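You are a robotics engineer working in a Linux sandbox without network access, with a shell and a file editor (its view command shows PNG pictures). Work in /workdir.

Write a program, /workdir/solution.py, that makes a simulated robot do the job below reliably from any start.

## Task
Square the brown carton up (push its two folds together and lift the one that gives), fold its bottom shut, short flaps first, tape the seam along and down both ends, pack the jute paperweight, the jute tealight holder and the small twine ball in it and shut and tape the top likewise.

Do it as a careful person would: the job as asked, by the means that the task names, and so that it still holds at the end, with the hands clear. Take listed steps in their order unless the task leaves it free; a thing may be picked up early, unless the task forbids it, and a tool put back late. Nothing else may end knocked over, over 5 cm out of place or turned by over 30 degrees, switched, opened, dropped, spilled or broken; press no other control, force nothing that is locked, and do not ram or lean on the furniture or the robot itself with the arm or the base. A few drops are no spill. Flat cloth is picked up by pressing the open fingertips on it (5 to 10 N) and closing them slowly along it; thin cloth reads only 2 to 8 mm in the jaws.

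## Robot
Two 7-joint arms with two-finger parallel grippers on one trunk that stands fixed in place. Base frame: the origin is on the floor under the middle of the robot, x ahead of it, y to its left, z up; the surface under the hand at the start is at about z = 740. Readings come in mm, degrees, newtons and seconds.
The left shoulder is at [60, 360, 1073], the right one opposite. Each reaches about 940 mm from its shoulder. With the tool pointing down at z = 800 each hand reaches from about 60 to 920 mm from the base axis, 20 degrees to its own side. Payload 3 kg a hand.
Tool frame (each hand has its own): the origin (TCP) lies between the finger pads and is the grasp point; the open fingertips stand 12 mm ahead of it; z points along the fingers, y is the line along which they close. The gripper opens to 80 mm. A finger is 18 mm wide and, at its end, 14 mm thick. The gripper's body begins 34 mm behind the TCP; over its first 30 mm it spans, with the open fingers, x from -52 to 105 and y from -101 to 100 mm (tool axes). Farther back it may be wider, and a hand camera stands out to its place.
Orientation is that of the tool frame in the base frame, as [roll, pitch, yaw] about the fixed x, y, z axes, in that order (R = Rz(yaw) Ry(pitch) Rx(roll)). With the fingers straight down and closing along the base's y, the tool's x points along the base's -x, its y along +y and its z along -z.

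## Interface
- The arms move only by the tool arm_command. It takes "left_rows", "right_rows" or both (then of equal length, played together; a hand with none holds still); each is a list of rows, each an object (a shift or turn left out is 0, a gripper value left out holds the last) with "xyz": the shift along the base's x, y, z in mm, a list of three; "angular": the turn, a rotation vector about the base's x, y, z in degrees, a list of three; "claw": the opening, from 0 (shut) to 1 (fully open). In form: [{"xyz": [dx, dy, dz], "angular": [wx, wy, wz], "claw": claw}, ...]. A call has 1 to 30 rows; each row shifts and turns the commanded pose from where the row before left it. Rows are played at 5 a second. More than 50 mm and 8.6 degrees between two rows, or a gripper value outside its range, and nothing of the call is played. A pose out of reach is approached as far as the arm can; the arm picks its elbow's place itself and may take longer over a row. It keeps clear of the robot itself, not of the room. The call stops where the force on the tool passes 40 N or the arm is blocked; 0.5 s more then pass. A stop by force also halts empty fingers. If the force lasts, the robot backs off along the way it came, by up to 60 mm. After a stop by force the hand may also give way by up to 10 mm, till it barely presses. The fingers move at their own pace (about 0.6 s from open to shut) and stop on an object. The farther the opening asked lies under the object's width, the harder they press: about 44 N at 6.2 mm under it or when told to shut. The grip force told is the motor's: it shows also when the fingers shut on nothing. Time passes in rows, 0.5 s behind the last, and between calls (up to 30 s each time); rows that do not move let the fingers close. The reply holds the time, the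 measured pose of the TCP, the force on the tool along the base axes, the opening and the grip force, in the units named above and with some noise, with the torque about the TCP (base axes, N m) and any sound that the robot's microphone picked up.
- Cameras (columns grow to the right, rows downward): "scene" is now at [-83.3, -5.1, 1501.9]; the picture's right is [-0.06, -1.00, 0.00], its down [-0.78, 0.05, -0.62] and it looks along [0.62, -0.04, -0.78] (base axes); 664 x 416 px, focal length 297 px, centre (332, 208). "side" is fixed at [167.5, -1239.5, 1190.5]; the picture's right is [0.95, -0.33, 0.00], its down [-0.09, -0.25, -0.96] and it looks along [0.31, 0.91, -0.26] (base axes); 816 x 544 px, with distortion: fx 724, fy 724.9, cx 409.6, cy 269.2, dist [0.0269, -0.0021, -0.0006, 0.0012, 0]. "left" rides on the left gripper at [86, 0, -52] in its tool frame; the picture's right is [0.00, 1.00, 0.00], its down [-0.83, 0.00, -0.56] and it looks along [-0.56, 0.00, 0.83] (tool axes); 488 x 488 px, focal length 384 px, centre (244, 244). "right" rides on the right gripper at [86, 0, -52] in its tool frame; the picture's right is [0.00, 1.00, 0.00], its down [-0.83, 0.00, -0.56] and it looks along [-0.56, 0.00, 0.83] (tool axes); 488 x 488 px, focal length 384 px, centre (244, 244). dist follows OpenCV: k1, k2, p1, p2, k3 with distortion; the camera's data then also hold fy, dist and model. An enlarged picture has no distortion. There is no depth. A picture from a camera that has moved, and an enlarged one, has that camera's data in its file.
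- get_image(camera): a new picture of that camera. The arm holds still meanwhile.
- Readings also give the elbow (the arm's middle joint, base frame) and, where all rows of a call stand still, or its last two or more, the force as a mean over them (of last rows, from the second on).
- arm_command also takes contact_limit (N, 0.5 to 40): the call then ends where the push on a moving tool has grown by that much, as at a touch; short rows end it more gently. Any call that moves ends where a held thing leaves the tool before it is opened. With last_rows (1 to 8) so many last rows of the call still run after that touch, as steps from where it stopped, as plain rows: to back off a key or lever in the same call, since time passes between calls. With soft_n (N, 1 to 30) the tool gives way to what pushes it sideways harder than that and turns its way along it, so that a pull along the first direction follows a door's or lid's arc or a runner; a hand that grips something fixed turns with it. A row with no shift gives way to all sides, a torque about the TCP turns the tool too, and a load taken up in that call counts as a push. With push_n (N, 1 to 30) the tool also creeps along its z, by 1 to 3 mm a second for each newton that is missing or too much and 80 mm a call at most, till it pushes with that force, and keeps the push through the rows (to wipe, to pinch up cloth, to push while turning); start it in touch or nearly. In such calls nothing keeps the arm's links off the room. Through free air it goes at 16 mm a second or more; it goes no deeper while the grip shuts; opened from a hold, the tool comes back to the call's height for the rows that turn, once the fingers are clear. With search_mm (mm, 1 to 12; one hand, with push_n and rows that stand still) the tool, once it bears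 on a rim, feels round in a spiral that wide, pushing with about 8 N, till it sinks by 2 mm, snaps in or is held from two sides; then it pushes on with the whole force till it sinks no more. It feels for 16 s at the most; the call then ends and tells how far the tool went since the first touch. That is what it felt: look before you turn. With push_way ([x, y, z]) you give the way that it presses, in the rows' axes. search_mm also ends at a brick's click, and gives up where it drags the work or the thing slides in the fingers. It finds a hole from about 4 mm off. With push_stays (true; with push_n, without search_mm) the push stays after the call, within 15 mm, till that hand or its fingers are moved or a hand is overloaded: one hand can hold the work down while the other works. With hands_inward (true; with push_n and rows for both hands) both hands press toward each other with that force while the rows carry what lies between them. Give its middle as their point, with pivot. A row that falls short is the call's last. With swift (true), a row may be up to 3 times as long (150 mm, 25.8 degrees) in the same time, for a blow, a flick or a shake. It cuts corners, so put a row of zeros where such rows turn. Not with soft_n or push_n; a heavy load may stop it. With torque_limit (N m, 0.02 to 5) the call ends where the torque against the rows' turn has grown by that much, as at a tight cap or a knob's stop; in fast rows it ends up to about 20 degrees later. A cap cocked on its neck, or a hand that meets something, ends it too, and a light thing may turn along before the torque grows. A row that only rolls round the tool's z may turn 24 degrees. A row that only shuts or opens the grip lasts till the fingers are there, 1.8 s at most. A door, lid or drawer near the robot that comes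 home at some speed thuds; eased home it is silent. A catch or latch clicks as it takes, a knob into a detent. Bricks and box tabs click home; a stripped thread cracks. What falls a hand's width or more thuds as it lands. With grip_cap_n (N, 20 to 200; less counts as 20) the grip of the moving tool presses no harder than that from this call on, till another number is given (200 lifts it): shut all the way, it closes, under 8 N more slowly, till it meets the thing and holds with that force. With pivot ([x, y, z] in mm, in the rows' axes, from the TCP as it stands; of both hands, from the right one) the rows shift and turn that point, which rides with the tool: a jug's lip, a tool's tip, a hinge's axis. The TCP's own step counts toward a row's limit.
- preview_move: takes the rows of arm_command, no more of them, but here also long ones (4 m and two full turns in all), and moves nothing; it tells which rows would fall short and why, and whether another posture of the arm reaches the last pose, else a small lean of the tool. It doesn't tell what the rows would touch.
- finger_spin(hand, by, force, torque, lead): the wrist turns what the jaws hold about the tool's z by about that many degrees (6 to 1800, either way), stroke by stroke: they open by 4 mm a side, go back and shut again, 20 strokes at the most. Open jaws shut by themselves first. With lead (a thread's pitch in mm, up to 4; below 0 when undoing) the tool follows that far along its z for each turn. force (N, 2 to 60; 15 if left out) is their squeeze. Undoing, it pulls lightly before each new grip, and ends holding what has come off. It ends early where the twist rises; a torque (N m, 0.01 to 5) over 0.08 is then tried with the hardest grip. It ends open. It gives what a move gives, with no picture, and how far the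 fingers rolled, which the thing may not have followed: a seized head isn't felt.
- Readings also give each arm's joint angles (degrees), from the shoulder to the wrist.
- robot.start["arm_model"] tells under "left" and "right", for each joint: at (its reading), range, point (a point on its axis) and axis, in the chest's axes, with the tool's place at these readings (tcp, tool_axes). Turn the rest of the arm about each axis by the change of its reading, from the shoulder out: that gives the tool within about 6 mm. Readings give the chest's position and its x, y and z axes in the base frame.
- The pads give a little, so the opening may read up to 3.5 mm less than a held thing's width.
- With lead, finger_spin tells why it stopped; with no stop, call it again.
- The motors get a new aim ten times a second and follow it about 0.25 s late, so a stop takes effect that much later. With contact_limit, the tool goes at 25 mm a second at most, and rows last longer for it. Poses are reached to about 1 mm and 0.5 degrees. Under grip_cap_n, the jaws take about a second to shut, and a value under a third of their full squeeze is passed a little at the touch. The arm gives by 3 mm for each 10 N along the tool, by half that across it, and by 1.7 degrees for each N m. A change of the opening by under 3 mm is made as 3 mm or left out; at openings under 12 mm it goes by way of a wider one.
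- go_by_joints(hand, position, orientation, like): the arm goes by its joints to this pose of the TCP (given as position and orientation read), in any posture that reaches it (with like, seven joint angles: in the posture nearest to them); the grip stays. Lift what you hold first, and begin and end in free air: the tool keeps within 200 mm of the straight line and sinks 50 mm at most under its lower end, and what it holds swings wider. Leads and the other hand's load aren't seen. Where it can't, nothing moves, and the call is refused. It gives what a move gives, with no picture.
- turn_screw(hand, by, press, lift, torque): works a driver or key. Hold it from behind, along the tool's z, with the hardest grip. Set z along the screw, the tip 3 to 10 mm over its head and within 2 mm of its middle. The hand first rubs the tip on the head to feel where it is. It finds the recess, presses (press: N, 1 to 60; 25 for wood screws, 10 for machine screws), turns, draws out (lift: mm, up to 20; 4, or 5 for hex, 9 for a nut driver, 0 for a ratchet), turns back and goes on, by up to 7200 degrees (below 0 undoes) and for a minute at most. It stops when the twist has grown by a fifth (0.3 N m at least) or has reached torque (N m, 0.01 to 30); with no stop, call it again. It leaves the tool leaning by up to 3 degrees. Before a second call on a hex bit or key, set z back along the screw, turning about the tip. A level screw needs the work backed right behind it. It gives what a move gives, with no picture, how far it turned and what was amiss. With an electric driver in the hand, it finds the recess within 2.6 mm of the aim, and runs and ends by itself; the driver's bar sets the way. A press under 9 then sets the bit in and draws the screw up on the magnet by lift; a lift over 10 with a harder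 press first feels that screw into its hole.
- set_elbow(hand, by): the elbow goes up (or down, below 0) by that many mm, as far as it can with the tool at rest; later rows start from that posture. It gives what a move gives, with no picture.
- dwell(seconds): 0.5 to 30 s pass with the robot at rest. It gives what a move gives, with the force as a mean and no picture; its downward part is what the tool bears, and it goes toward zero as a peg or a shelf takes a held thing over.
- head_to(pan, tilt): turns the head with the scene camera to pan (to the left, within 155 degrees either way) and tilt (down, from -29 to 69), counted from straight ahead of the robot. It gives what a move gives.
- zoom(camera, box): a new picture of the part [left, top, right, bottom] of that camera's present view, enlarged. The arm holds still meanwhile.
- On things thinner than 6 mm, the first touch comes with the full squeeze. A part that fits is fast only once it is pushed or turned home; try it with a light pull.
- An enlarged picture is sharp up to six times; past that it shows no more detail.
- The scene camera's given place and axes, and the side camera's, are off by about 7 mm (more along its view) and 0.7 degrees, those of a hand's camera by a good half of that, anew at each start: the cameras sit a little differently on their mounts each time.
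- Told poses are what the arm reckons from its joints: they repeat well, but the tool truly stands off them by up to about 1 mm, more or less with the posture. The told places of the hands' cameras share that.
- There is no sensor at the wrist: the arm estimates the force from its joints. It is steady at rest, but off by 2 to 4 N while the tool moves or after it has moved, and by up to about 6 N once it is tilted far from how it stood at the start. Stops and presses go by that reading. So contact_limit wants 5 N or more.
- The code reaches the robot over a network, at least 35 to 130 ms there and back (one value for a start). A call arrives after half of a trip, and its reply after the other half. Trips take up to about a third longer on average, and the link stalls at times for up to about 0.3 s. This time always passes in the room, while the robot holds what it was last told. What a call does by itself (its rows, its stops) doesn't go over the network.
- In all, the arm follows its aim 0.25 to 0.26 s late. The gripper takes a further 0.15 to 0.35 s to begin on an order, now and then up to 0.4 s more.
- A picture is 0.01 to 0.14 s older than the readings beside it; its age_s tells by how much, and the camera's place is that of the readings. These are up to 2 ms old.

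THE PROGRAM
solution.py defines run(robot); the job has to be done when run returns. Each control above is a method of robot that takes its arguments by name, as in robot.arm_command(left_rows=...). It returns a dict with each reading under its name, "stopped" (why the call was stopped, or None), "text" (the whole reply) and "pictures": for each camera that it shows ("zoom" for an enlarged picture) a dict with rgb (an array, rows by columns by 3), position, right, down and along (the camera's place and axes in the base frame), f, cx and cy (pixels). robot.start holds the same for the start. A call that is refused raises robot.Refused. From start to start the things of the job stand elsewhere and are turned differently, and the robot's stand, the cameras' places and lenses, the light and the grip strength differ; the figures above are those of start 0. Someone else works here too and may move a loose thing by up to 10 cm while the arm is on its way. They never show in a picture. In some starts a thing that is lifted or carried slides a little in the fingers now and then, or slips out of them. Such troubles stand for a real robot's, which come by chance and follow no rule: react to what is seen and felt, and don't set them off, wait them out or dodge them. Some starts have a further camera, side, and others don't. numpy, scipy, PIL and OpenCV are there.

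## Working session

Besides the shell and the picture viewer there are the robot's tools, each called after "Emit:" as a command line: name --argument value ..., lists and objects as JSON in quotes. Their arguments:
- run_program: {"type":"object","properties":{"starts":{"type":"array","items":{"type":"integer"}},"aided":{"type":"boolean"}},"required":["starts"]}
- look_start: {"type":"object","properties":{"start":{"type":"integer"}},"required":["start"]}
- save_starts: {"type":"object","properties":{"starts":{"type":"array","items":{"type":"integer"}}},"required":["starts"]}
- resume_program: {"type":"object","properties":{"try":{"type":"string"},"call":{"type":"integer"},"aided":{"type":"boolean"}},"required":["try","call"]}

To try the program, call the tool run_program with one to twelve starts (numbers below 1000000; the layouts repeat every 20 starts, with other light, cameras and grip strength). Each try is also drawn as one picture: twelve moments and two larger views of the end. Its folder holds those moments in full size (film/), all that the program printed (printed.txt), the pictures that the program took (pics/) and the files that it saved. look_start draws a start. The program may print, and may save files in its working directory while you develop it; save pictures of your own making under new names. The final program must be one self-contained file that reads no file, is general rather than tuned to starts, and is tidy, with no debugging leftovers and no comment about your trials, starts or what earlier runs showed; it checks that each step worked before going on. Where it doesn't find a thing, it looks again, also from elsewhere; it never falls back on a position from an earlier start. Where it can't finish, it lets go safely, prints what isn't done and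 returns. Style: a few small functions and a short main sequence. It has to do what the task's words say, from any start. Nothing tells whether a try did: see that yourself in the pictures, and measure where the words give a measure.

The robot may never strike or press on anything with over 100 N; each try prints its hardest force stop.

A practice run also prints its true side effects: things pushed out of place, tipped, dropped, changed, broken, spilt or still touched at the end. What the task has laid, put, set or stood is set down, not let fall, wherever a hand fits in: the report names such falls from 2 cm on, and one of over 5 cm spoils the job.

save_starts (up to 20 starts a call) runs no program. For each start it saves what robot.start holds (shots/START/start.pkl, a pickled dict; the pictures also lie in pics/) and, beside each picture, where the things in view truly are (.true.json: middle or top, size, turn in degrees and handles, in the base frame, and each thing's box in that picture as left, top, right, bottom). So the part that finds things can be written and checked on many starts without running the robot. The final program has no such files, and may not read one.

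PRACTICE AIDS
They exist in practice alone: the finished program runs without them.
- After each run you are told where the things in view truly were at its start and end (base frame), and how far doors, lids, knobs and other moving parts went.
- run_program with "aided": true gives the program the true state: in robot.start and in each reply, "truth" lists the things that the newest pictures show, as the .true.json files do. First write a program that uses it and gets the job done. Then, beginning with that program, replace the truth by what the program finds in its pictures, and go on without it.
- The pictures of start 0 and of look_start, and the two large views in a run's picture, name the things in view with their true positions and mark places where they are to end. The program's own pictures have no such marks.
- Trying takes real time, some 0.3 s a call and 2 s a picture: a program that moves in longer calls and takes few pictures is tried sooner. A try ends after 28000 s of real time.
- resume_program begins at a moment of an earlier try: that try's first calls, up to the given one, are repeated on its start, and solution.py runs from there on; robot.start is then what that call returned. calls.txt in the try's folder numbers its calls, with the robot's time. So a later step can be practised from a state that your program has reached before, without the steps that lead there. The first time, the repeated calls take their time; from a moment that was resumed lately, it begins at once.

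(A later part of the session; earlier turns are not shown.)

```bash
cd /workdir; cat final/c_steps.py
```

```text
# ---------------------------------------------------------------- squaring the carton up

def fold_finger(side, u, height, slant, deeper=0):
    """Fingers whose inner sides touch a fold of the flat carton, leaning outwards by `slant`."""
    along, inward = lean(-Z, -side * X, slant), lean(-side * X, Z, slant)
    return tool(vec(u, 0, height) + (deeper - TIP) * along - 9 * inward, along, -X)


def on_folds(flat, angle, tilt, corner, left_slant, right_slant, overlap):
    """Both hands on the folds of a tube opened by `angle`, tilted on its lower right `corner`."""
    left = vec(corner, 0, 3) - LONG * lean(X, Z, -tilt)
    right = vec(corner, 0, 3) + SHORT * lean(X, Z, angle - tilt)
    return {LEFT: flat @ fold_finger(-1, left[0], left[2] + 3, left_slant, 3),
            RIGHT: flat @ fold_finger(1, right[0], right[2] + 1, right_slant, overlap)}


OPENING = [(20, 0, 128, 3, 5, 7), (30, 2, 138, 8, 8, 7), (45, 7, 158, 15, 11, 7), (60, 15, 180, 20, 15, 7),
           (75, 20, 190, 22, 15, 7), (90, 25, 200, 25, 15, 7), (105, 30, 200, 30, 15, 7), (122, 35, 200, 39, 15, 7)]
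EASING = [(112, 26, 200, 35, 13, 14), (105, 20, 200, 32, 10, 18), (98, 14, 200, 30, 6, 20), (91, 8, 200, 27, 3, 20),
          (84, 3, 200, 24, 0, 20), (78, 1.5, 200, 20, 0, 20), (68, 1.5, 200, 20, 0, 20)]
STANDING_JOINTS = [40, 10, 40, 124, -80, 75, -60]


def slide_clear(arms, eyes):
    """Press the carton flat and slide it under the fingertips till both its folds can be reached."""
    def pressing(side, height):
        return tool(vec(10 + 100 * side, 0, height + TIP), -Z, side * X)

    for _ in range(4):
        flat, goal = eyes.flat() if eyes.angle < 5 else eyes.carton, eyes.flat_place
        move, turn = step_between(flat @ shift(85), goal @ shift(85))
        if eyes.angle < 5 and abs(move[0]) < 15 and abs(move[1]) < 12 and abs(turn[2]) < 3:
            return flat
        arms.move(both(flat, pressing, 260), both(flat, pressing, 60), jaws=60, exact=False)
        arms.move(both(flat, pressing, 20), contact_limit=12, exact=False)
        arms.settle()
        for hand in HANDS:
            arms.press(hand, -Z, 3, reach=70)
        path = [blend(flat, goal, share) @ np.linalg.inv(flat) for share in np.linspace(0, 1, 7)[1:]]
        arms.move(*({hand: moved @ arms.aim[hand] for hand in HANDS} for moved in path), step=8, turn=2)
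        arms.rise(60, *HANDS)
        arms.park(LEFT)
        arms.rise(240, RIGHT)
        eyes.carton, eyes.angle = goal, 2
    raise Trouble("the flat carton did not slide clear")


def crack_open(arms, flat):
    """Push the folds of the flat carton together and lift the right one, which gives."""
    def at_folds(height):
        return {LEFT: flat @ fold_finger(-1, -128, height + 1, -5), RIGHT: flat @ fold_finger(1, 297, height + 2, 0)}

    def squeeze(force, lift, rows):
        arms.move({LEFT: arms.aim[LEFT], RIGHT: shift(z=lift) @ arms.aim[RIGHT]},
                  step=lift / rows + 0.001, hands_inward=True, push_n=force)

    arms.move(at_folds(240), jaws=64)
    arms.move(at_folds(70))
    arms.settle()
    require(not arms.move(at_folds(0), contact_limit=10), "something was in the way at the folds")
    for force in (12, 18, 22, 26, 30, 30):
        squeeze(force, 3, 6)
    squeeze(20, 30, 10)


def follow_folds(arms, flat, stages, **pace):
    """Lead the folds through stages; a jolt that stops the arms once is gone through."""
    for stage in stages:
        try:
            arms.move(on_folds(flat, *stage), **pace)
        except Trouble:
            arms.move(on_folds(flat, *stage), **pace)


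def apart(hands, flat, gap, height):
    return {hand: rigid(SIDE[hand] * gap * flat[:3, 0] + height * Z) @ hands[hand] for hand in HANDS}


def square_up(arms, eyes):
    """Open the carton into a tube, bend its creases past square and turn its bottom to the left hand."""
    if eyes.angle > 5:
        eyes.lying()
    if eyes.angle > 55:
        return
    flat = slide_clear(arms, eyes)
    turned = place(flat[0, 3], eyes.flat_place[1, 3] - 200, TABLE, -105) @ shift(-200)
    eyes.carton, eyes.angle = flat @ shift(30), 45
    crack_open(arms, flat)
    follow_folds(arms, flat, OPENING, step=4, turn=2)
    arms.move(*(on_folds(blend(flat, turned, share), *OPENING[-1]) for share in (0.33, 0.67, 1)), step=6, turn=2)
    eyes.carton, eyes.angle = turned @ shift(115), 75
    arms.wait(8)
    follow_folds(arms, turned, EASING, step=8, turn=4)
    arms.move(apart(arms.aim, turned, 20, 50))
    arms.park(*HANDS)
    eyes.lying()
    require(eyes.angle > 55, "the carton did not open")


def push_left(arms, eyes):
    """The lying tube's pose, after pushing it to where the left hand can take it."""
    tube = eyes.lying()
    way = eyes.flat_place[1, 3] - 25 - tube[1, 3]
    if way < 35:
        return tube
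    start, end = on_folds(tube, eyes.angle, 0, 136, 0, 0, 24), on_folds(tube, 88, 0, 120 - way, 0, 0, 24)
    arms.park(LEFT)
    arms.go(RIGHT, shift(z=120) @ start[RIGHT], start[RIGHT], jaws=64)
    arms.go(RIGHT, end[RIGHT], step=8)
    arms.go(RIGHT, apart(end, tube, 30, 40)[RIGHT])
    eyes.carton = tube @ shift(15 - way)
    return eyes.lying()


def stand_up(arms, eyes):
    """Take the lying tube by its left bottom flap and tip it on end, at the work place."""
    lying, wall, edge = push_left(arms, eyes), lean(X, Z, eyes.angle), shift(y=136)
    pinch = tool(vec(-121.5, -125, 2) + 95 * wall, lean(Y, -wall, 20), wall)
    clear, goal = lying @ pinch @ shift(z=-50), eyes.work @ shift(-85 * wall[0], -85 * wall[2], 0)
    arms.grip(40, LEFT)
    arms.swing(LEFT, shift(z=200) @ clear, STANDING_JOINTS)
    arms.go(LEFT, clear)
    require(not arms.go(LEFT, lying @ pinch, contact_limit=8), "the hand met the carton")
    arms.grip(0, LEFT)
    require(arms.width(LEFT) > 0.5, "the left bottom flap was missed")
    arms.go(LEFT, *(shift(z=18 * share) @ blend(lying @ edge, goal, share) @ spin(X, -90 * share)
                    @ np.linalg.inv(edge) @ pinch for share in np.linspace(0, 1, 19)[1:]), step=25)
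    arms.settle(LEFT)
    arms.press(LEFT, -Z, 2)
    arms.grip(32, LEFT)
    arms.rise(50, LEFT)
    arms.park(LEFT)
    eyes.carton = shift(z=RIM_BOTTOM - TABLE) @ eyes.work
    eyes.open_box(RIGHT, bend=30)


def flap_pinch(side, angle, height):
    """Fingers from above on a short flap of the standing tube."""
    return tool(vec(121.5 * side, 0, height), -Z, -lean(X, Y, angle))


def set_square(arms, eyes):
    """Take both short flaps and set the standing tube down square at the work place."""
    tube = eyes.open_box(RIGHT, bend=30)
    goal = shift(z=RIM_BOTTOM - TABLE) @ eyes.work
    arms.move(both(tube, flap_pinch, eyes.angle, 160), jaws=40)
    arms.move(both(tube, flap_pinch, eyes.angle, 62), step=20)
    arms.grip(0, *HANDS)
    require(min(map(arms.width, HANDS)) > 0.5, "a short flap was missed")
    arms.move(both(tube, flap_pinch, eyes.angle, 67), both(goal, flap_pinch, 90, 67),
              both(goal, flap_pinch, 90, 62), step=15, turn=4)
    arms.grip(32, *HANDS)
    arms.move(both(goal, flap_pinch, 90, 160))
    eyes.carton, eyes.angle = goal, 90
    eyes.open_box(bend=30)
    require(abs(eyes.angle - 90) < 9, "the carton is not square")
    eyes.angle = 90


# ---------------------------------------------------------------- folding the flaps

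def short_finger(side, u, height):
    """An open hand, straight down, with its inner fingertip `u` from the middle."""
    return tool(vec(side * (u + 47), 22, height + TIP), -Z, -Y)


def long_pinch(side, angle, back=0):
    """The left hand on the near long flap's corner or the right on the far one's, folded by `angle`."""
    flap = lean(Z, -side * Y, angle)
    along = lean(-flap, -side * X, 62)
    return tool(vec(108 * side, 87 * side, 0) + 66 * flap - back * along, along, side * flap - X)


def fingertips(point, along, camera):
    """A leaning hand whose lowest fingertip edge is at `point`."""
    return tool(point + 9 * np.hypot(*along[:2]) * Z - TIP * along, along, camera)


def fold_short_flaps(arms, box):
    """Bend both short flaps well past flat at once, so that they stay nearly shut."""
    def fingers(*path):
        return (both(box, short_finger, u, height) for u, height in path)

    arms.move(*fingers((150, 146)), jaws=80)
    arms.move(*fingers((145, 58)))
    arms.move(*fingers((128, 58), (110, 56), (90, 50), (76, 40), (68, 21), (66, -4), (68, -19), (74, -33)), step=8)
    arms.wait(10)
    arms.move(*fingers((66, -4), (66, 41)), step=15)
    arms.move(*fingers((120, 166)))


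def fold_long_flaps(arms, box, start):
    """Fold the long flaps in from the angle `start`; the near one leads, so as to keep the short ones down."""
    def holding(height, v=-26):
        return box @ fingertips(vec(0, v, height), lean(-Z, -Y, 30), -Y)

    def pinch(hand):
        arms.go(hand, box @ long_pinch(SIDE[hand], start), step=20)
        arms.grip(0, hand)
        require(arms.width(hand) > 0.5, "a long flap was missed")

    def fold(hand, first, last):
        arms.go(hand, *(box @ long_pinch(SIDE[hand], angle) for angle in np.linspace(first, last, 15)[1:]))

    arms.go(LEFT, box @ long_pinch(-1, start, 70), jaws=32 + start)
    arms.go(RIGHT, holding(130), jaws=80)
    arms.go(RIGHT, holding(30), holding(-6), step=20)
    pinch(LEFT)
    fold(LEFT, start, 38)
    arms.go(RIGHT, holding(30, -12), holding(140, 0), box @ short_finger(1, 150, 190))
    arms.go(RIGHT, box @ long_pinch(1, start, 70), jaws=32 + start)
    pinch(RIGHT)
    fold(LEFT, 38, 60)
    fold(RIGHT, start, 60)
    arms.move(*(both(box, long_pinch, angle) for angle in (65, 70, 75)))
    arms.wait(6)
    arms.move(*(both(box, long_pinch, angle) for angle in range(70, 44, -5)))
    arms.grip(16, *HANDS)
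    arms.move(both(box, long_pinch, 45, 50), both(shift(z=80) @ box, long_pinch, 45, 130))
    arms.park(RIGHT)


def set_creases(arms, box):
    """Keep both long flaps pressed shut for a while, so that they spring back less."""
    def straddling(height):
        return box @ fingertips(vec(-35, 0, height), lean(-Z, X, 20), -X)

    arms.go(LEFT, straddling(150), straddling(70), jaws=76)
    arms.go(LEFT, straddling(-3), step=8)
    arms.wait(10)
    arms.go(LEFT, straddling(130), step=20)


def shut(arms, eyes):
    """Fold the flaps in, short ones first; a second go takes the long ones as they stand."""
    if eyes.flaps is None:
        fold_short_flaps(arms, eyes.open_box())
        eyes.flaps = 0
    box = eyes.shut_box()
    if eyes.flaps < 35:
        start, eyes.flaps = eyes.flaps * (eyes.flaps > 12), 25
        fold_long_flaps(arms, box, start)
    eyes.flaps = 50
    set_creases(arms, box)
    eyes.shut_box()
    require(eyes.flaps > 38, "the long flaps stand up")


# ---------------------------------------------------------------- taping

GUN_GRIP = tool(2.5 * Z, lean(-Z, X, 19.5), -X)
ROLLER_IN_HAND = np.linalg.inv(GUN_GRIP) @ rigid(ROLLER)
STRIP = [(u, 0, 2) for u in range(10, 120, 20)] + [(END, 0, -depth) for depth in (12, 30, 50)]
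LIFT = shift(60, 0, 150)        # up and outwards: straight up, the wrist comes too near the shoulder
CROSSWISE_JOINTS, ASKEW_JOINTS = [55, 5, 10, 130, -95, 35, -145], [30, 20, 10, 115, 90, 28, -20]


def roller(u, height, slope, v=0):
    """The hand that has the gun's roller at (u, v, height), its handle `slope` over the seam."""
    x, y = lean(-X, -Z, slope), lean(-X, Z, 90 - slope)
    return rigid((u, v, height), np.column_stack([x, y, Y])) @ np.linalg.inv(ROLLER_IN_HAND)


def near_flap_finger(angle, gap):
    """The open left hand astride the near crease, its upper pad on the flap, which is folded by `angle`."""
    pad = vec(-30, -86, gap + 1.5) + 38 * lean(Z, Y, angle)
    return tool(pad, lean(-Z, lean(Y, X, 18), 48), lean(X, -Y, 18)) @ shift(0, 40, -TIP)


def grasp_gun(arms, grip, width=22, force=200):
    """Take the gun from above where it is `width` wide."""
    arms.go(RIGHT, LIFT @ grip, shift(z=45) @ grip, jaws=width + 22)
    require(not arms.go(RIGHT, shift(z=4) @ grip, contact_limit=10), "the hand met the gun")
    arms.go(RIGHT, grip)
    arms.grip(0, RIGHT, force=force)
    arms.wait()
    require(abs(arms.width(RIGHT) / width - 1) < 0.12, "the gun was missed")


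def release_gun(arms):
    arms.grip(min(80, arms.width(RIGHT) + 22), RIGHT)
    arms.go(RIGHT, arms.aim[RIGHT] @ shift(z=-50))
    arms.park(RIGHT)


def drag_gun(arms, gun, home):
    """Drag the gun to its place and turn it, by a quarter at most, the way it lay there."""
    turn = np.clip(yaw_of(np.linalg.inv(gun) @ home), -90, 90)
    way = np.sign(np.cos(np.radians(yaw_of(gun) + turn / 2 - 20)))
    grip = tool(vec(-25, 0, 2.5), lean(-Z, -X, 20 * gun[0, 0]), -way * X)
    grasp_gun(arms, gun @ grip)
    arms.go(RIGHT, shift(z=4) @ gun @ grip, place(*home[:3, 3] + 4 * Z, yaw_of(gun) + turn) @ grip, step=15, turn=5)
    release_gun(arms)


def right_gun(arms, gun, home):
    """Lift the overturned gun by the end of its handle, so that it hangs, and lay it down on its other side."""
    def on_nose(frame, way, angle, tilt):
        return frame @ tool(vec(182, 0, 2.5) + 280 * lean(-X, Z, angle), lean(-Z, X, tilt), -way * X)

    goal = home @ place(50, 0, 0, -30)
    above = shift(z=50) @ on_nose(goal, -1, 75, 35)
    grasp_gun(arms, on_nose(gun, 1, 0, -15), force=20)
    arms.go(RIGHT, *(on_nose(gun, 1, angle, -15) for angle in range(10, 71, 10)), shift(z=50) @ on_nose(gun, 1, 75, 0),
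            place(*above[:3, 3], 60) @ tool(0 * Z, -Z, -X), above)
    arms.go(RIGHT, *(on_nose(goal, -1, angle, angle / 2) for angle in range(70, -1, -10)), step=20)
    release_gun(arms)


def topple_gun(arms, gun, home):
    """Take the gun, which stands on edge, by its roll, bring it to its place and tip it over there."""
    grip, side = tool(vec(-18, 0, 58), lean(-Z, X, 10), -X), -np.sign(gun[0, 1] + gun[1, 1])
    goal, foot = rigid(carried(home, vec(120, -45, 6)), gun[:3, :3]), shift(0, 30 * side, -30)
    grasp_gun(arms, gun @ grip, width=55)
    arms.go(RIGHT, shift(z=6) @ gun @ grip, goal @ grip,
            goal @ foot @ spin(X, -45 * side) @ np.linalg.inv(foot) @ grip, step=15, turn=5)
    release_gun(arms)


def gun_at_home(arms, eyes):
    """The gun's pose, after bringing it back to its place if it has fallen or been moved."""
    for _ in range(6):
        gun, shape = eyes.gun()
        move, turn = map(np.linalg.norm, step_between(gun, eyes.gun_home))
        if shape in ON_EDGE:
            topple_gun(arms, gun, eyes.gun_home)
        elif move > 35 or turn > 20:
            drag_gun(arms, gun, eyes.gun_home)
        elif shape is OVERTURNED:
            right_gun(arms, gun, eyes.gun_home)
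        else:
            return gun
    raise Trouble("the gun did not get back to its place")


def hold_shut(arms, box):
    """Shut the near long flap with the left hand and bear on it, so that the carton stays put."""
    arms.grip(80, LEFT)
    arms.swing(LEFT, box @ near_flap_finger(48, 170), ASKEW_JOINTS if box[0, 0] < -0.4 else CROSSWISE_JOINTS)
    arms.go(LEFT, box @ near_flap_finger(48, 40))
    arms.settle(LEFT)
    arms.go(LEFT, *(box @ near_flap_finger(angle, 0) for angle in range(50, 91, 10)), step=10)
    arms.press(LEFT, -Z, 5.5, firm=True)


def lay_tape(arms, box):
    """Roll up the left end, along the seam and down the right end, and cut the tape there."""
    def roll(*path, **options):
        arms.go(RIGHT, *(box @ roller(*stage) for stage in path), **options)

    def press(way, give):
        arms.settle(RIGHT)
        start = (np.linalg.inv(box) @ arms.aim[RIGHT] @ ROLLER_IN_HAND)[:3, 3]
        depth = arms.press(RIGHT, box[:3, :3] @ way, give, ROLLER_IN_HAND[:3, 3])
        return start + depth * way

    roll((230, 120, 60), (60, 85, 80, 10), (-160, 80, 84, 10), (-165, 20, 84), (-150, -46, 84))
    arms.settle(RIGHT)
    roll((-143, -46, 84))
    arms.heard = ""
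    u = press(X, 7.5)[0]
    for twist in range(0, 13, 3):       # a weak grip presses harder once the handle is twisted in it
        roll((u + 3.2 * twist, -46, 84 + twist), step=3, turn=1)
        if "rip" in arms.heard:
            break
    roll((u + 3.5 + 3.6 * twist, -4, 84 + 1.12 * twist), step=6)
    roll((-143, 10, 84), (-143, 75, 84, 10), (-104, 75, 84, 17), step=20)
    arms.settle(RIGHT)
    roll((-104, 45, 84, 9), (-104, 19, 84), step=8)
    height = 19 - arms.press(RIGHT, -Z, 3)
    roll((-90, height, 80), (118, height, 80), step=8)
    roll((124, 20, 80), *((144, 20, slope) for slope in range(80, 13, -11)), (144, -5, 14), step=20)
    u = press(-X, 3)[0]
    roll((u, -46, 14), step=6)
    arms.heard = ""
    roll((u + 3, -46, 25), (u + 5, -46, 36), (u + 6, -46, 47))
    for depth in range(0, 20, 3):
        roll((u + 5 - depth, -46, 58))
        if "snap" in arms.heard:
            break
    roll((190, -46, 58), step=10)
    require("snap" in arms.heard, "the tape was not cut")


def put_gun_back(arms, box, grip):
    """Carry the gun over the carton's right end and lay it down at its place."""
    arms.settle(RIGHT)
    if arms.holds(RIGHT):
        arms.rise(max(0, box[2, 3] + 280 - arms.aim[RIGHT][2, 3]), RIGHT, exact=False)
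        arms.go(RIGHT, box @ roller(260, 110, 64), exact=False)
        arms.go(RIGHT, LIFT @ grip, shift(z=25) @ grip)
        arms.go(RIGHT, grip, contact_limit=12)
        arms.grip(44, RIGHT)
        arms.go(RIGHT, LIFT @ grip)
    arms.park(RIGHT)


def flank_finger(side, reach):
    """Open fingers along a long wall: the left hand's on the near one, the right's on the far one."""
    return fingertips(vec(20 * side - 10, side * (reach + 9), -35), lean(-Z, -side * Y, 10), side * Y)


def turn_to(arms, eyes, yaw):
    """Turn the carton on the table between both hands, unless it already points that way."""
    box = eyes.shut_box()
    goal = shift(25 * (yaw < -90)) @ place(*eyes.work[:2, 3], box[2, 3], yaw)
    if abs(yaw_of(np.linalg.inv(goal) @ box)) < 20:
        return box
    arms.park(LEFT)
    above = shift(z=1080 - box[2, 3]) @ box
    arms.go(RIGHT, above @ tool(vec(250, 130, 0), -Z, X))
    arms.move(both(above, flank_finger, 130))
    arms.move(both(shift(z=70) @ box, flank_finger, 120), both(box, flank_finger, 110), jaws=80)
    arms.settle()
    arms.move(*(both(blend(box, goal, share), flank_finger, FLANK - 1.5) for share in np.linspace(0, 1, 13)),
              step=10, turn=4)
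    arms.move(both(goal, flank_finger, 120), both(shift(z=70) @ goal, flank_finger, 130))
    arms.park(LEFT)
    arms.park(RIGHT)
    eyes.carton = goal
    return eyes.shut_box()


def tape(arms, eyes):
    """Tape the seam; a carton too far off for the gun to cross it is turned askew meanwhile."""
    box = turn_to(arms, eyes, np.interp(eyes.work[0, 3], [500, 505, 545, 585], [-90, -130, -147, -157]))
    grip = gun_at_home(arms, eyes) @ GUN_GRIP
    hold = box @ shift(np.clip(box[1, 3] + 240, -50, 0))        # keeps the left wrist off the right shoulder
    grasp_gun(arms, grip)
    hold_shut(arms, hold)
    try:
        arms.go(RIGHT, LIFT @ grip)
        lay_tape(arms, box)
    finally:
        for _ in range(2):
            with suppress(Trouble):
                put_gun_back(arms, box, eyes.gun_home @ GUN_GRIP)
        arms.go(LEFT, hold @ near_flap_finger(90, 20), hold @ shift(-20, -40) @ near_flap_finger(90, 170))
        arms.park(LEFT)
        eyes.flaps = 70
    require(not arms.holds(RIGHT), "the gun was not put down")
    require(eyes.tape_on(turn_to(arms, eyes, -90), STRIP), "the tape has a gap")


# ---------------------------------------------------------------- turning the carton over

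def end_finger(side, reach, height, roll):
    """Fingertips on an end wall; the camera is down at a roll of 180 and up at 0."""
    slant = 13 * np.cos(np.radians(roll))
    along, camera = lean(-side * X, -Z, slant), lean(Z, -side * X, slant)
    tips = tool(9 * abs(along[2]) * side * X - TIP * along, along, camera)
    return shift(side * reach, 0, height) @ spin(X, roll) @ tips


def turn_over(arms, eyes):
    """Take the carton between the fingertips of both hands and roll it upright."""
    start, goal = shift(z=TABLE - RIM_BOTTOM) @ eyes.shut_box(), eyes.work

    def carrying(share):
        height = np.interp(share, [0, 0.15, 0.75, 1], [105, 185, 185, 94])
        return both(blend(start, goal, min(1, 2 * share)), end_finger, 119, height, 180 * (1 - share))

    arms.move(both(start, short_finger, 210, 320), jaws=40)
    arms.move(both(start, end_finger, 175, 200, 180), both(start, end_finger, 129, 140, 180),
              both(start, end_finger, 129, 105, 180))
    arms.settle()
    arms.move(carrying(0), step=4)
    arms.move(*map(carrying, np.linspace(0, 1, 21)[1:]), step=20)
    arms.move(both(goal, end_finger, 119, 86, 0), both(goal, end_finger, 135, 86, 0), step=4)
    arms.move(both(goal, end_finger, 175, 220, 0), both(goal, short_finger, 210, 320))
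    arms.park(*HANDS)
    eyes.carton, eyes.flaps = shift(z=RIM_TOP - TABLE) @ goal, None
    tail = [(END, 0, TABLE - RIM_TOP + height) for height in (14, 32)]
    require(eyes.tape_on(eyes.open_box(), tail), "the taped bottom is not down")


# ---------------------------------------------------------------- packing

FLOOR = 748.0 - RIM_TOP
THINGS = {PAPERWEIGHT: -1, HOLDER: 1, BALL: -0.5}   # the end of the carton that each goes to
GRIP_HEIGHT = 28
HAND_OUTLINE = np.vstack(np.linspace([(-20, -100, -34), (20, -100, -34), (-52, 0, -62)],
                                     [(-20, 100, -34), (20, 100, -34), (108, 0, -64)], 21))


def inside(u, height, roll=0):
    """The left hand in the open carton, `height` over its floor; the lean keeps the wrist off the flaps."""
    return shift(u, 21, FLOOR + height) @ spin(Y, -roll) @ tool(vec(0, 0, 0), lean(-Z, -Y, 5), -Y)


def room_beside(box, points):
    """How far the nearest of some points lies outside the carton's walls."""
    return (abs(carried(np.linalg.inv(box), points)[..., :2]) - (END, FLANK)).max(axis=-1).min()


def grip_on(box, spot, turns):
    """The left hand on a thing, and its slant: it leans to reach far, and turns and leans to keep off the carton."""
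    least = np.interp(np.linalg.norm(spot[:2, 3] - SHOULDER[LEFT][:2]), [750, 870], [-5, 30])
    grips = [(spot @ spin(Z, turn) @ tool(GRIP_HEIGHT * Z, lean(-Z, X, slant), -X), slant)
             for slant in (least, max(least, 10), 30) for turn in sorted(turns, key=abs)]
    return max(grips, key=lambda grip: min(10, room_beside(box, carried(grip[0], HAND_OUTLINE))))


def draw_clear(arms, box, spot):
    """Draw the paperweight under the fingertips away from the carton's left end."""
    u = (np.linalg.inv(box) @ spot)[0, 3]
    hand = place(*spot[:3, 3], yaw_of(box)) @ tool(vec(-15, 0, 52), lean(-Z, X, 12), -X)
    arms.go(LEFT, shift(z=190) @ hand, hand, jaws=20)
    arms.settle(LEFT)
    arms.press(LEFT, -Z, 3)
    arms.go(LEFT, rigid((-END - 108 - u) * box[:3, 0]) @ arms.aim[LEFT], step=8)
    arms.rise(190, LEFT)


def pack(arms, eyes, thing):
    """Set a thing down in the carton, as near its end of it as the hand fits."""
    end, box, spot = THINGS[thing], eyes.open_box(), eyes.thing(thing)
    if room_beside(box, spot[:3, 3]) < 0:
        return
    grip, slant = grip_on(box, spot, (0, -15, 15) if thing is PAPERWEIGHT else range(-75, 76, 5))
    if room_beside(box, carried(grip, HAND_OUTLINE)) < 0 and thing is PAPERWEIGHT:
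        draw_clear(arms, box, spot)
        raise Trouble(f"the {thing.name} lay too near the carton")
    log("   grip", round(slant), round(yaw_of(np.linalg.inv(spot) @ grip @ spin(Z, 180))), round(room_beside(box, carried(grip, HAND_OUTLINE))))
    arms.go(LEFT, shift(z=200) @ grip, shift(z=130) @ grip, jaws=80)
    require(not arms.go(LEFT, grip, contact_limit=10), f"the hand met something beside the {thing.name}")
    arms.grip(0, LEFT, force=25)
    require(25 < arms.width(LEFT) < 70, f"the {thing.name} was missed")
    try:
        arms.go(LEFT, shift(z=210) @ grip, box @ inside(-180, 240), box @ inside(0, 240))
        arms.settle(LEFT)
        arms.go(LEFT, box @ inside(0, 60), box @ inside(20 * end, GRIP_HEIGHT + 11 + slant / 2), step=20)
        arms.press(LEFT, -Z, 2.5, firm=True)
        require(arms.width(LEFT) > 25, f"the {thing.name} slipped out")
    except Trouble:
        hand = arms.pose(LEFT)
        eyes.things[thing] = place(*hand[:2, 3], TABLE + 5, 0)
        if np.any(abs((np.linalg.inv(box) @ hand)[:2, 3]) > (100, 65)):
            raise
    arms.grip(62, LEFT)
    arms.go(LEFT, box @ inside(18 * end, 62), box @ inside(0, 70), box @ inside(0, 260))


def push_aside(arms, eyes, thing):
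    """Push a packed thing on to its end of the carton with the back of a finger."""
    box, end = eyes.carton, THINGS[thing]
    entry, roll = (-30, -13) if end > 0 else (26, 7)
    arms.go(LEFT, box @ inside(0, 260), box @ inside(0, 70), jaws=0)
    arms.go(LEFT, box @ inside(entry, 60, roll), box @ inside(entry, 42, roll),
            box @ inside(-19 * end, 28), box @ inside(2 * end, 28, min(0, 10 * end)), step=6, turn=3)
    arms.grip(80, LEFT)
    require(arms.width(LEFT) > 70, f"the {thing.name} did not make room")
    arms.grip(60, LEFT)
    arms.go(LEFT, box @ inside(0, 70), box @ inside(0, 260))
```

```bash
cd /workdir; cat final/a_core.py final/d_job.py final/z_main.py
```

```text
"""Square a flat carton up, shut and tape its bottom, pack three things, shut and tape its top.

Poses are 4 x 4 matrices in mm. A carton's frame has x along its seam (to the robot's right),
y across it (away from the robot) and z up. The gun's has its origin where the handle is gripped,
x along the handle to the roller and z up when it lies on the table.
"""
from contextlib import suppress
from functools import partial

import cv2
import numpy as np
from scipy.optimize import least_squares
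from scipy.spatial.transform import Rotation

X, Y, Z = np.eye(3)
LEFT, RIGHT = HANDS = ("left", "right")
SIDE = {LEFT: -1, RIGHT: 1}

TABLE = 740.0
LONG, SHORT, WALL, FLAP = 240.0, 170.0, 101.0, 85.0
END, FLANK = 123.5, 88.5                    # from the carton's middle to its outer faces
RIM_BOTTOM, RIM_TOP = 927.0, 843.5          # height of the long flaps' creases, on end and upright
GUN_HEIGHT = TABLE + 30.5                   # of the gun's middle when it lies on the table
ROLLER = np.array([182.0, -33.0, 0.0])      # in the gun's frame
TIP = 12.0                                  # of the fingers, ahead of the TCP
SHOULDER = {LEFT: np.array([60.0, 360, 1073]), RIGHT: np.array([60.0, -360, 1073])}
WRIST, REACH = -207 * Z, 765.0              # in the tool's frame, and how far from the shoulder it may go


class Trouble(Exception):
    """A step did not go as it should."""


def require(condition, complaint):
    if not condition:
        raise Trouble(complaint)


# ---------------------------------------------------------------- geometry

def vec(*values):
    return np.array(values, float)


def unit(vector):
    return vector / np.linalg.norm(vector)


def lean(start, towards, degrees):
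    """The direction `start`, turned by some degrees towards another at right angles to it."""
    return start * np.cos(np.radians(degrees)) + towards * np.sin(np.radians(degrees))


def rigid(point=(0, 0, 0), rotation=np.eye(3)):
    pose = np.eye(4)
    pose[:3, :3], pose[:3, 3] = rotation, point
    return pose


def shift(x=0, y=0, z=0):
    return rigid((x, y, z))


def spin(axis, degrees):
    return rigid(rotation=Rotation.from_rotvec(axis * degrees, degrees=True).as_matrix())


def place(x, y, z, yaw):
    return shift(x, y, z) @ spin(Z, yaw)


def carried(pose, points):
    return points @ pose[:3, :3].T + pose[:3, 3]


def yaw_of(pose):
    return np.degrees(np.arctan2(pose[1, 0], pose[0, 0]))


def tool(point, along, camera):
    """A hand with its TCP at `point`, its fingers `along` and its camera towards `camera`."""
    camera = unit(camera - along * (camera @ along))
    return rigid(point, np.column_stack([camera, np.cross(along, camera), along]))


def step_between(start, end):
    """The shift and the rotation vector (degrees) from one pose to another."""
    turn = Rotation.from_matrix(end[:3, :3] @ start[:3, :3].T)
    return end[:3, 3] - start[:3, 3], turn.as_rotvec(degrees=True)


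def blend(start, end, share):
    move, turn = step_between(start, end)
    return rigid(start[:3, 3] + move * share, spin(turn, share)[:3, :3] @ start[:3, :3])


def both(frame, pose_of, *values, **named):
    """One pose for each hand, from a function of the hand's side."""
    return {hand: frame @ pose_of(SIDE[hand], *values, **named) for hand in HANDS}


# ---------------------------------------------------------------- the arms

PARKED = {hand: tool(vec(350, -600 * SIDE[hand], 1080), -Z, -X) for hand in HANDS}
PARKED_JOINTS = [-13, -33, -25, 148, -15, 63, -27]


class Arms:
    """The robot, moved by absolute poses."""

    def __init__(self, robot):
        self.robot, self.readings, self.aim, self.heard = robot, dict(robot.start), {}, ""
        self.settle()

    def call(self, control, **arguments):
        try:
            reply = getattr(self.robot, control)(**arguments)
        except self.robot.Refused as refusal:
            raise Trouble(f"a move was refused ({refusal})") from None
        self.readings.update(reply)
        self.heard += reply["text"].partition("heard:")[2].partition("\n")[0]
        return reply

    def pose(self, hand):
        turn = Rotation.from_euler("xyz", self.readings[hand + "_orientation"], degrees=True)
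        return rigid(self.readings[hand + "_position"], turn.as_matrix())

    def force(self, hand):
        return vec(*self.readings[hand + "_force"])

    def width(self, hand):
        return self.readings[hand + "_gripper_width"]

    def holds(self, hand):
        return self.width(hand) > 15 and self.readings[hand + "_gripper_force"] > 8

    def wait(self, seconds=0.5):
        self.call("dwell", seconds=seconds)

    def settle(self, *hands):
        """Take the measured poses as the aims; only right for hands that touch nothing."""
        self.wait()
        self.aim.update({hand: self.pose(hand) for hand in hands or HANDS})

    def grip(self, opening, *hands, force=200):
        rows = {hand + "_rows": [{"claw": opening / 80}] for hand in hands}
        require(any(not self.call("arm_command", **rows, grip_cap_n=force)["stopped"] for _ in range(2)),
                "the jaws were stopped")

    def move(self, *stages, step=40, turn=7, jaws=None, exact=True, **options):
        """Go in straight lines through stages, each {hand: pose}, by `step` mm a row at most.

        Low over the table a hand sinks so slowly that it cannot strike hard.
        """
        aims, rows = dict(self.aim), []
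        for stage in stages:
            steps = {hand: step_between(aims[hand], pose) for hand, pose in stage.items()}
            count = int(np.ceil(max(max(np.linalg.norm(move) / step, np.linalg.norm(by) / turn, 0.1,
                                        -move[2] / 14 * (stage[hand][2, 3] < 1030))
                                    for hand, (move, by) in steps.items())))
            rows += [{hand: {"xyz": (move / count).tolist(), "angular": (by / count).tolist()}
                      for hand, (move, by) in steps.items()}] * count
            aims.update(stage)
        hands = [hand for hand in HANDS if any(hand in stage for stage in stages)]
        claw = {} if jaws is None else {"claw": jaws / 80}
        for first in range(0, len(rows), 30):
            played = {hand + "_rows": [{**row.get(hand, {}), **claw} for row in rows[first:first + 30]]
                      for hand in hands}
            stopped = self.call("arm_command", **played, **options)["stopped"]
            if stopped:
                break
        if stopped or "push_n" in options:
            aims.update({hand: self.pose(hand) for hand in hands})
        self.aim = aims
        require(not stopped or "contact_limit" in options, f"the arm was stopped ({stopped})")
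        for hand in hands:
            move, by = map(np.linalg.norm, step_between(self.aim[hand], self.pose(hand)))
            require(move < 15 and by < 8 or not exact, f"the {hand} hand fell short")
        return stopped

    def go(self, hand, *poses, **options):
        return self.move(*({hand: pose} for pose in poses), **options)

    def rise(self, height, *hands, **options):
        self.move({hand: shift(z=height) @ self.aim[hand] for hand in hands}, **options)

    def press(self, hand, way, give, point=(0, 0, 0), reach=32, firm=False):
        """Push along `way` till a point on the tool lags by `give` mm or, unless `firm`, lags no further.

        The arm's lag tells small forces better than the force reading does. Returns how far the aim went.
        """
        start, depth, lags = self.aim[hand], 0.0, [0, 0]
        while True:
            lags.append(way @ ((self.aim[hand] - self.pose(hand)) @ vec(*point, 1))[:3])
            if lags[-1] > give - 0.5 or give / 2 < lags[-1] < lags[-3] + 0.4 and not firm:
                return depth
            depth += give - lags[-1]
            require(depth < reach, f"the {hand} hand met nothing to press on")
            self.go(hand, *[rigid(way * depth) @ start] * 3, step=3)

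    def swing(self, hand, pose, joints):
        """Go to a pose in free air, in the posture nearest to `joints`; where refused, come nearer first."""
        angles = Rotation.from_matrix(pose[:3, :3]).as_euler("xyz", degrees=True)
        for turned in (0, 0, 0.5, 0.5):
            with suppress(Trouble):
                self.call("go_by_joints", hand=hand, position=pose[:3, 3].tolist(),
                          orientation=angles.tolist(), like=joints)
                self.aim[hand] = self.pose(hand)
                break
            nearer = np.maximum(blend(self.aim[hand], pose, 0.5)[:3, 3], (450, -np.inf, 1080))
            self.go(hand, rigid(nearer, blend(self.aim[hand], pose, turned)[:3, :3]), exact=False)
        self.go(hand, pose)

    def park(self, *hands):
        """Go straight up over everything on the table, then aside."""
        hands = [hand for hand in hands if np.linalg.norm(self.aim[hand] - PARKED[hand]) > 10]
        for hand in hands:
            self.rise(max(0, 1080 - self.aim[hand][2, 3]), hand, exact=False)
        for hand in hands:
            self.swing(hand, PARKED[hand], PARKED_JOINTS)


# ---------------------------------------------------------------- the job

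STEPS = [("find the things", lambda arms, eyes: eyes.survey()),
         ("square the carton up", square_up), ("stand it on end", stand_up), ("set it square", set_square),
         ("fold its bottom shut", shut), ("tape its bottom", tape), ("put the gun back", gun_at_home),
         ("turn the carton over", turn_over),
         ("pack the paperweight", partial(pack, thing=PAPERWEIGHT)),
         ("push it aside", partial(push_aside, thing=PAPERWEIGHT)),
         ("pack the tealight holder", partial(pack, thing=HOLDER)),
         ("push it aside", partial(push_aside, thing=HOLDER)),
         ("pack the twine ball", partial(pack, thing=BALL)),
         ("fold the top shut", shut), ("tape the top", tape), ("put the gun back", gun_at_home)]


def let_go(arms):
    """Set down what a hand holds, open the hands, draw them back and park them."""
    for hand in (RIGHT, LEFT):
        with suppress(Trouble):
            arms.settle(hand)
            if arms.holds(hand) and arms.aim[hand][2, 3] > TABLE + 45:
                arms.rise(TABLE + 30 - arms.aim[hand][2, 3], hand, contact_limit=8)
        with suppress(Trouble):
            arms.grip(min(80, arms.width(hand) + 16), hand)
            arms.go(hand, arms.aim[hand] @ shift(z=-30))
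        with suppress(Trouble):
            arms.park(hand)


def attempt(arms, eyes, step):
    for _ in range(5):
        try:
            step(arms, eyes)
            return True
        except Trouble as trouble:
            print(f"Trouble: {trouble}.")
            let_go(arms)
    return False


def run(robot):
    arms = Arms(robot)
    eyes = Eyes(arms)
    for number, (_, step) in enumerate(STEPS):
        if not attempt(arms, eyes, step):
            print("Not done:", ", ".join(name for name, _ in STEPS[number:]))
            return
    print("The carton is packed, shut and taped.")
```

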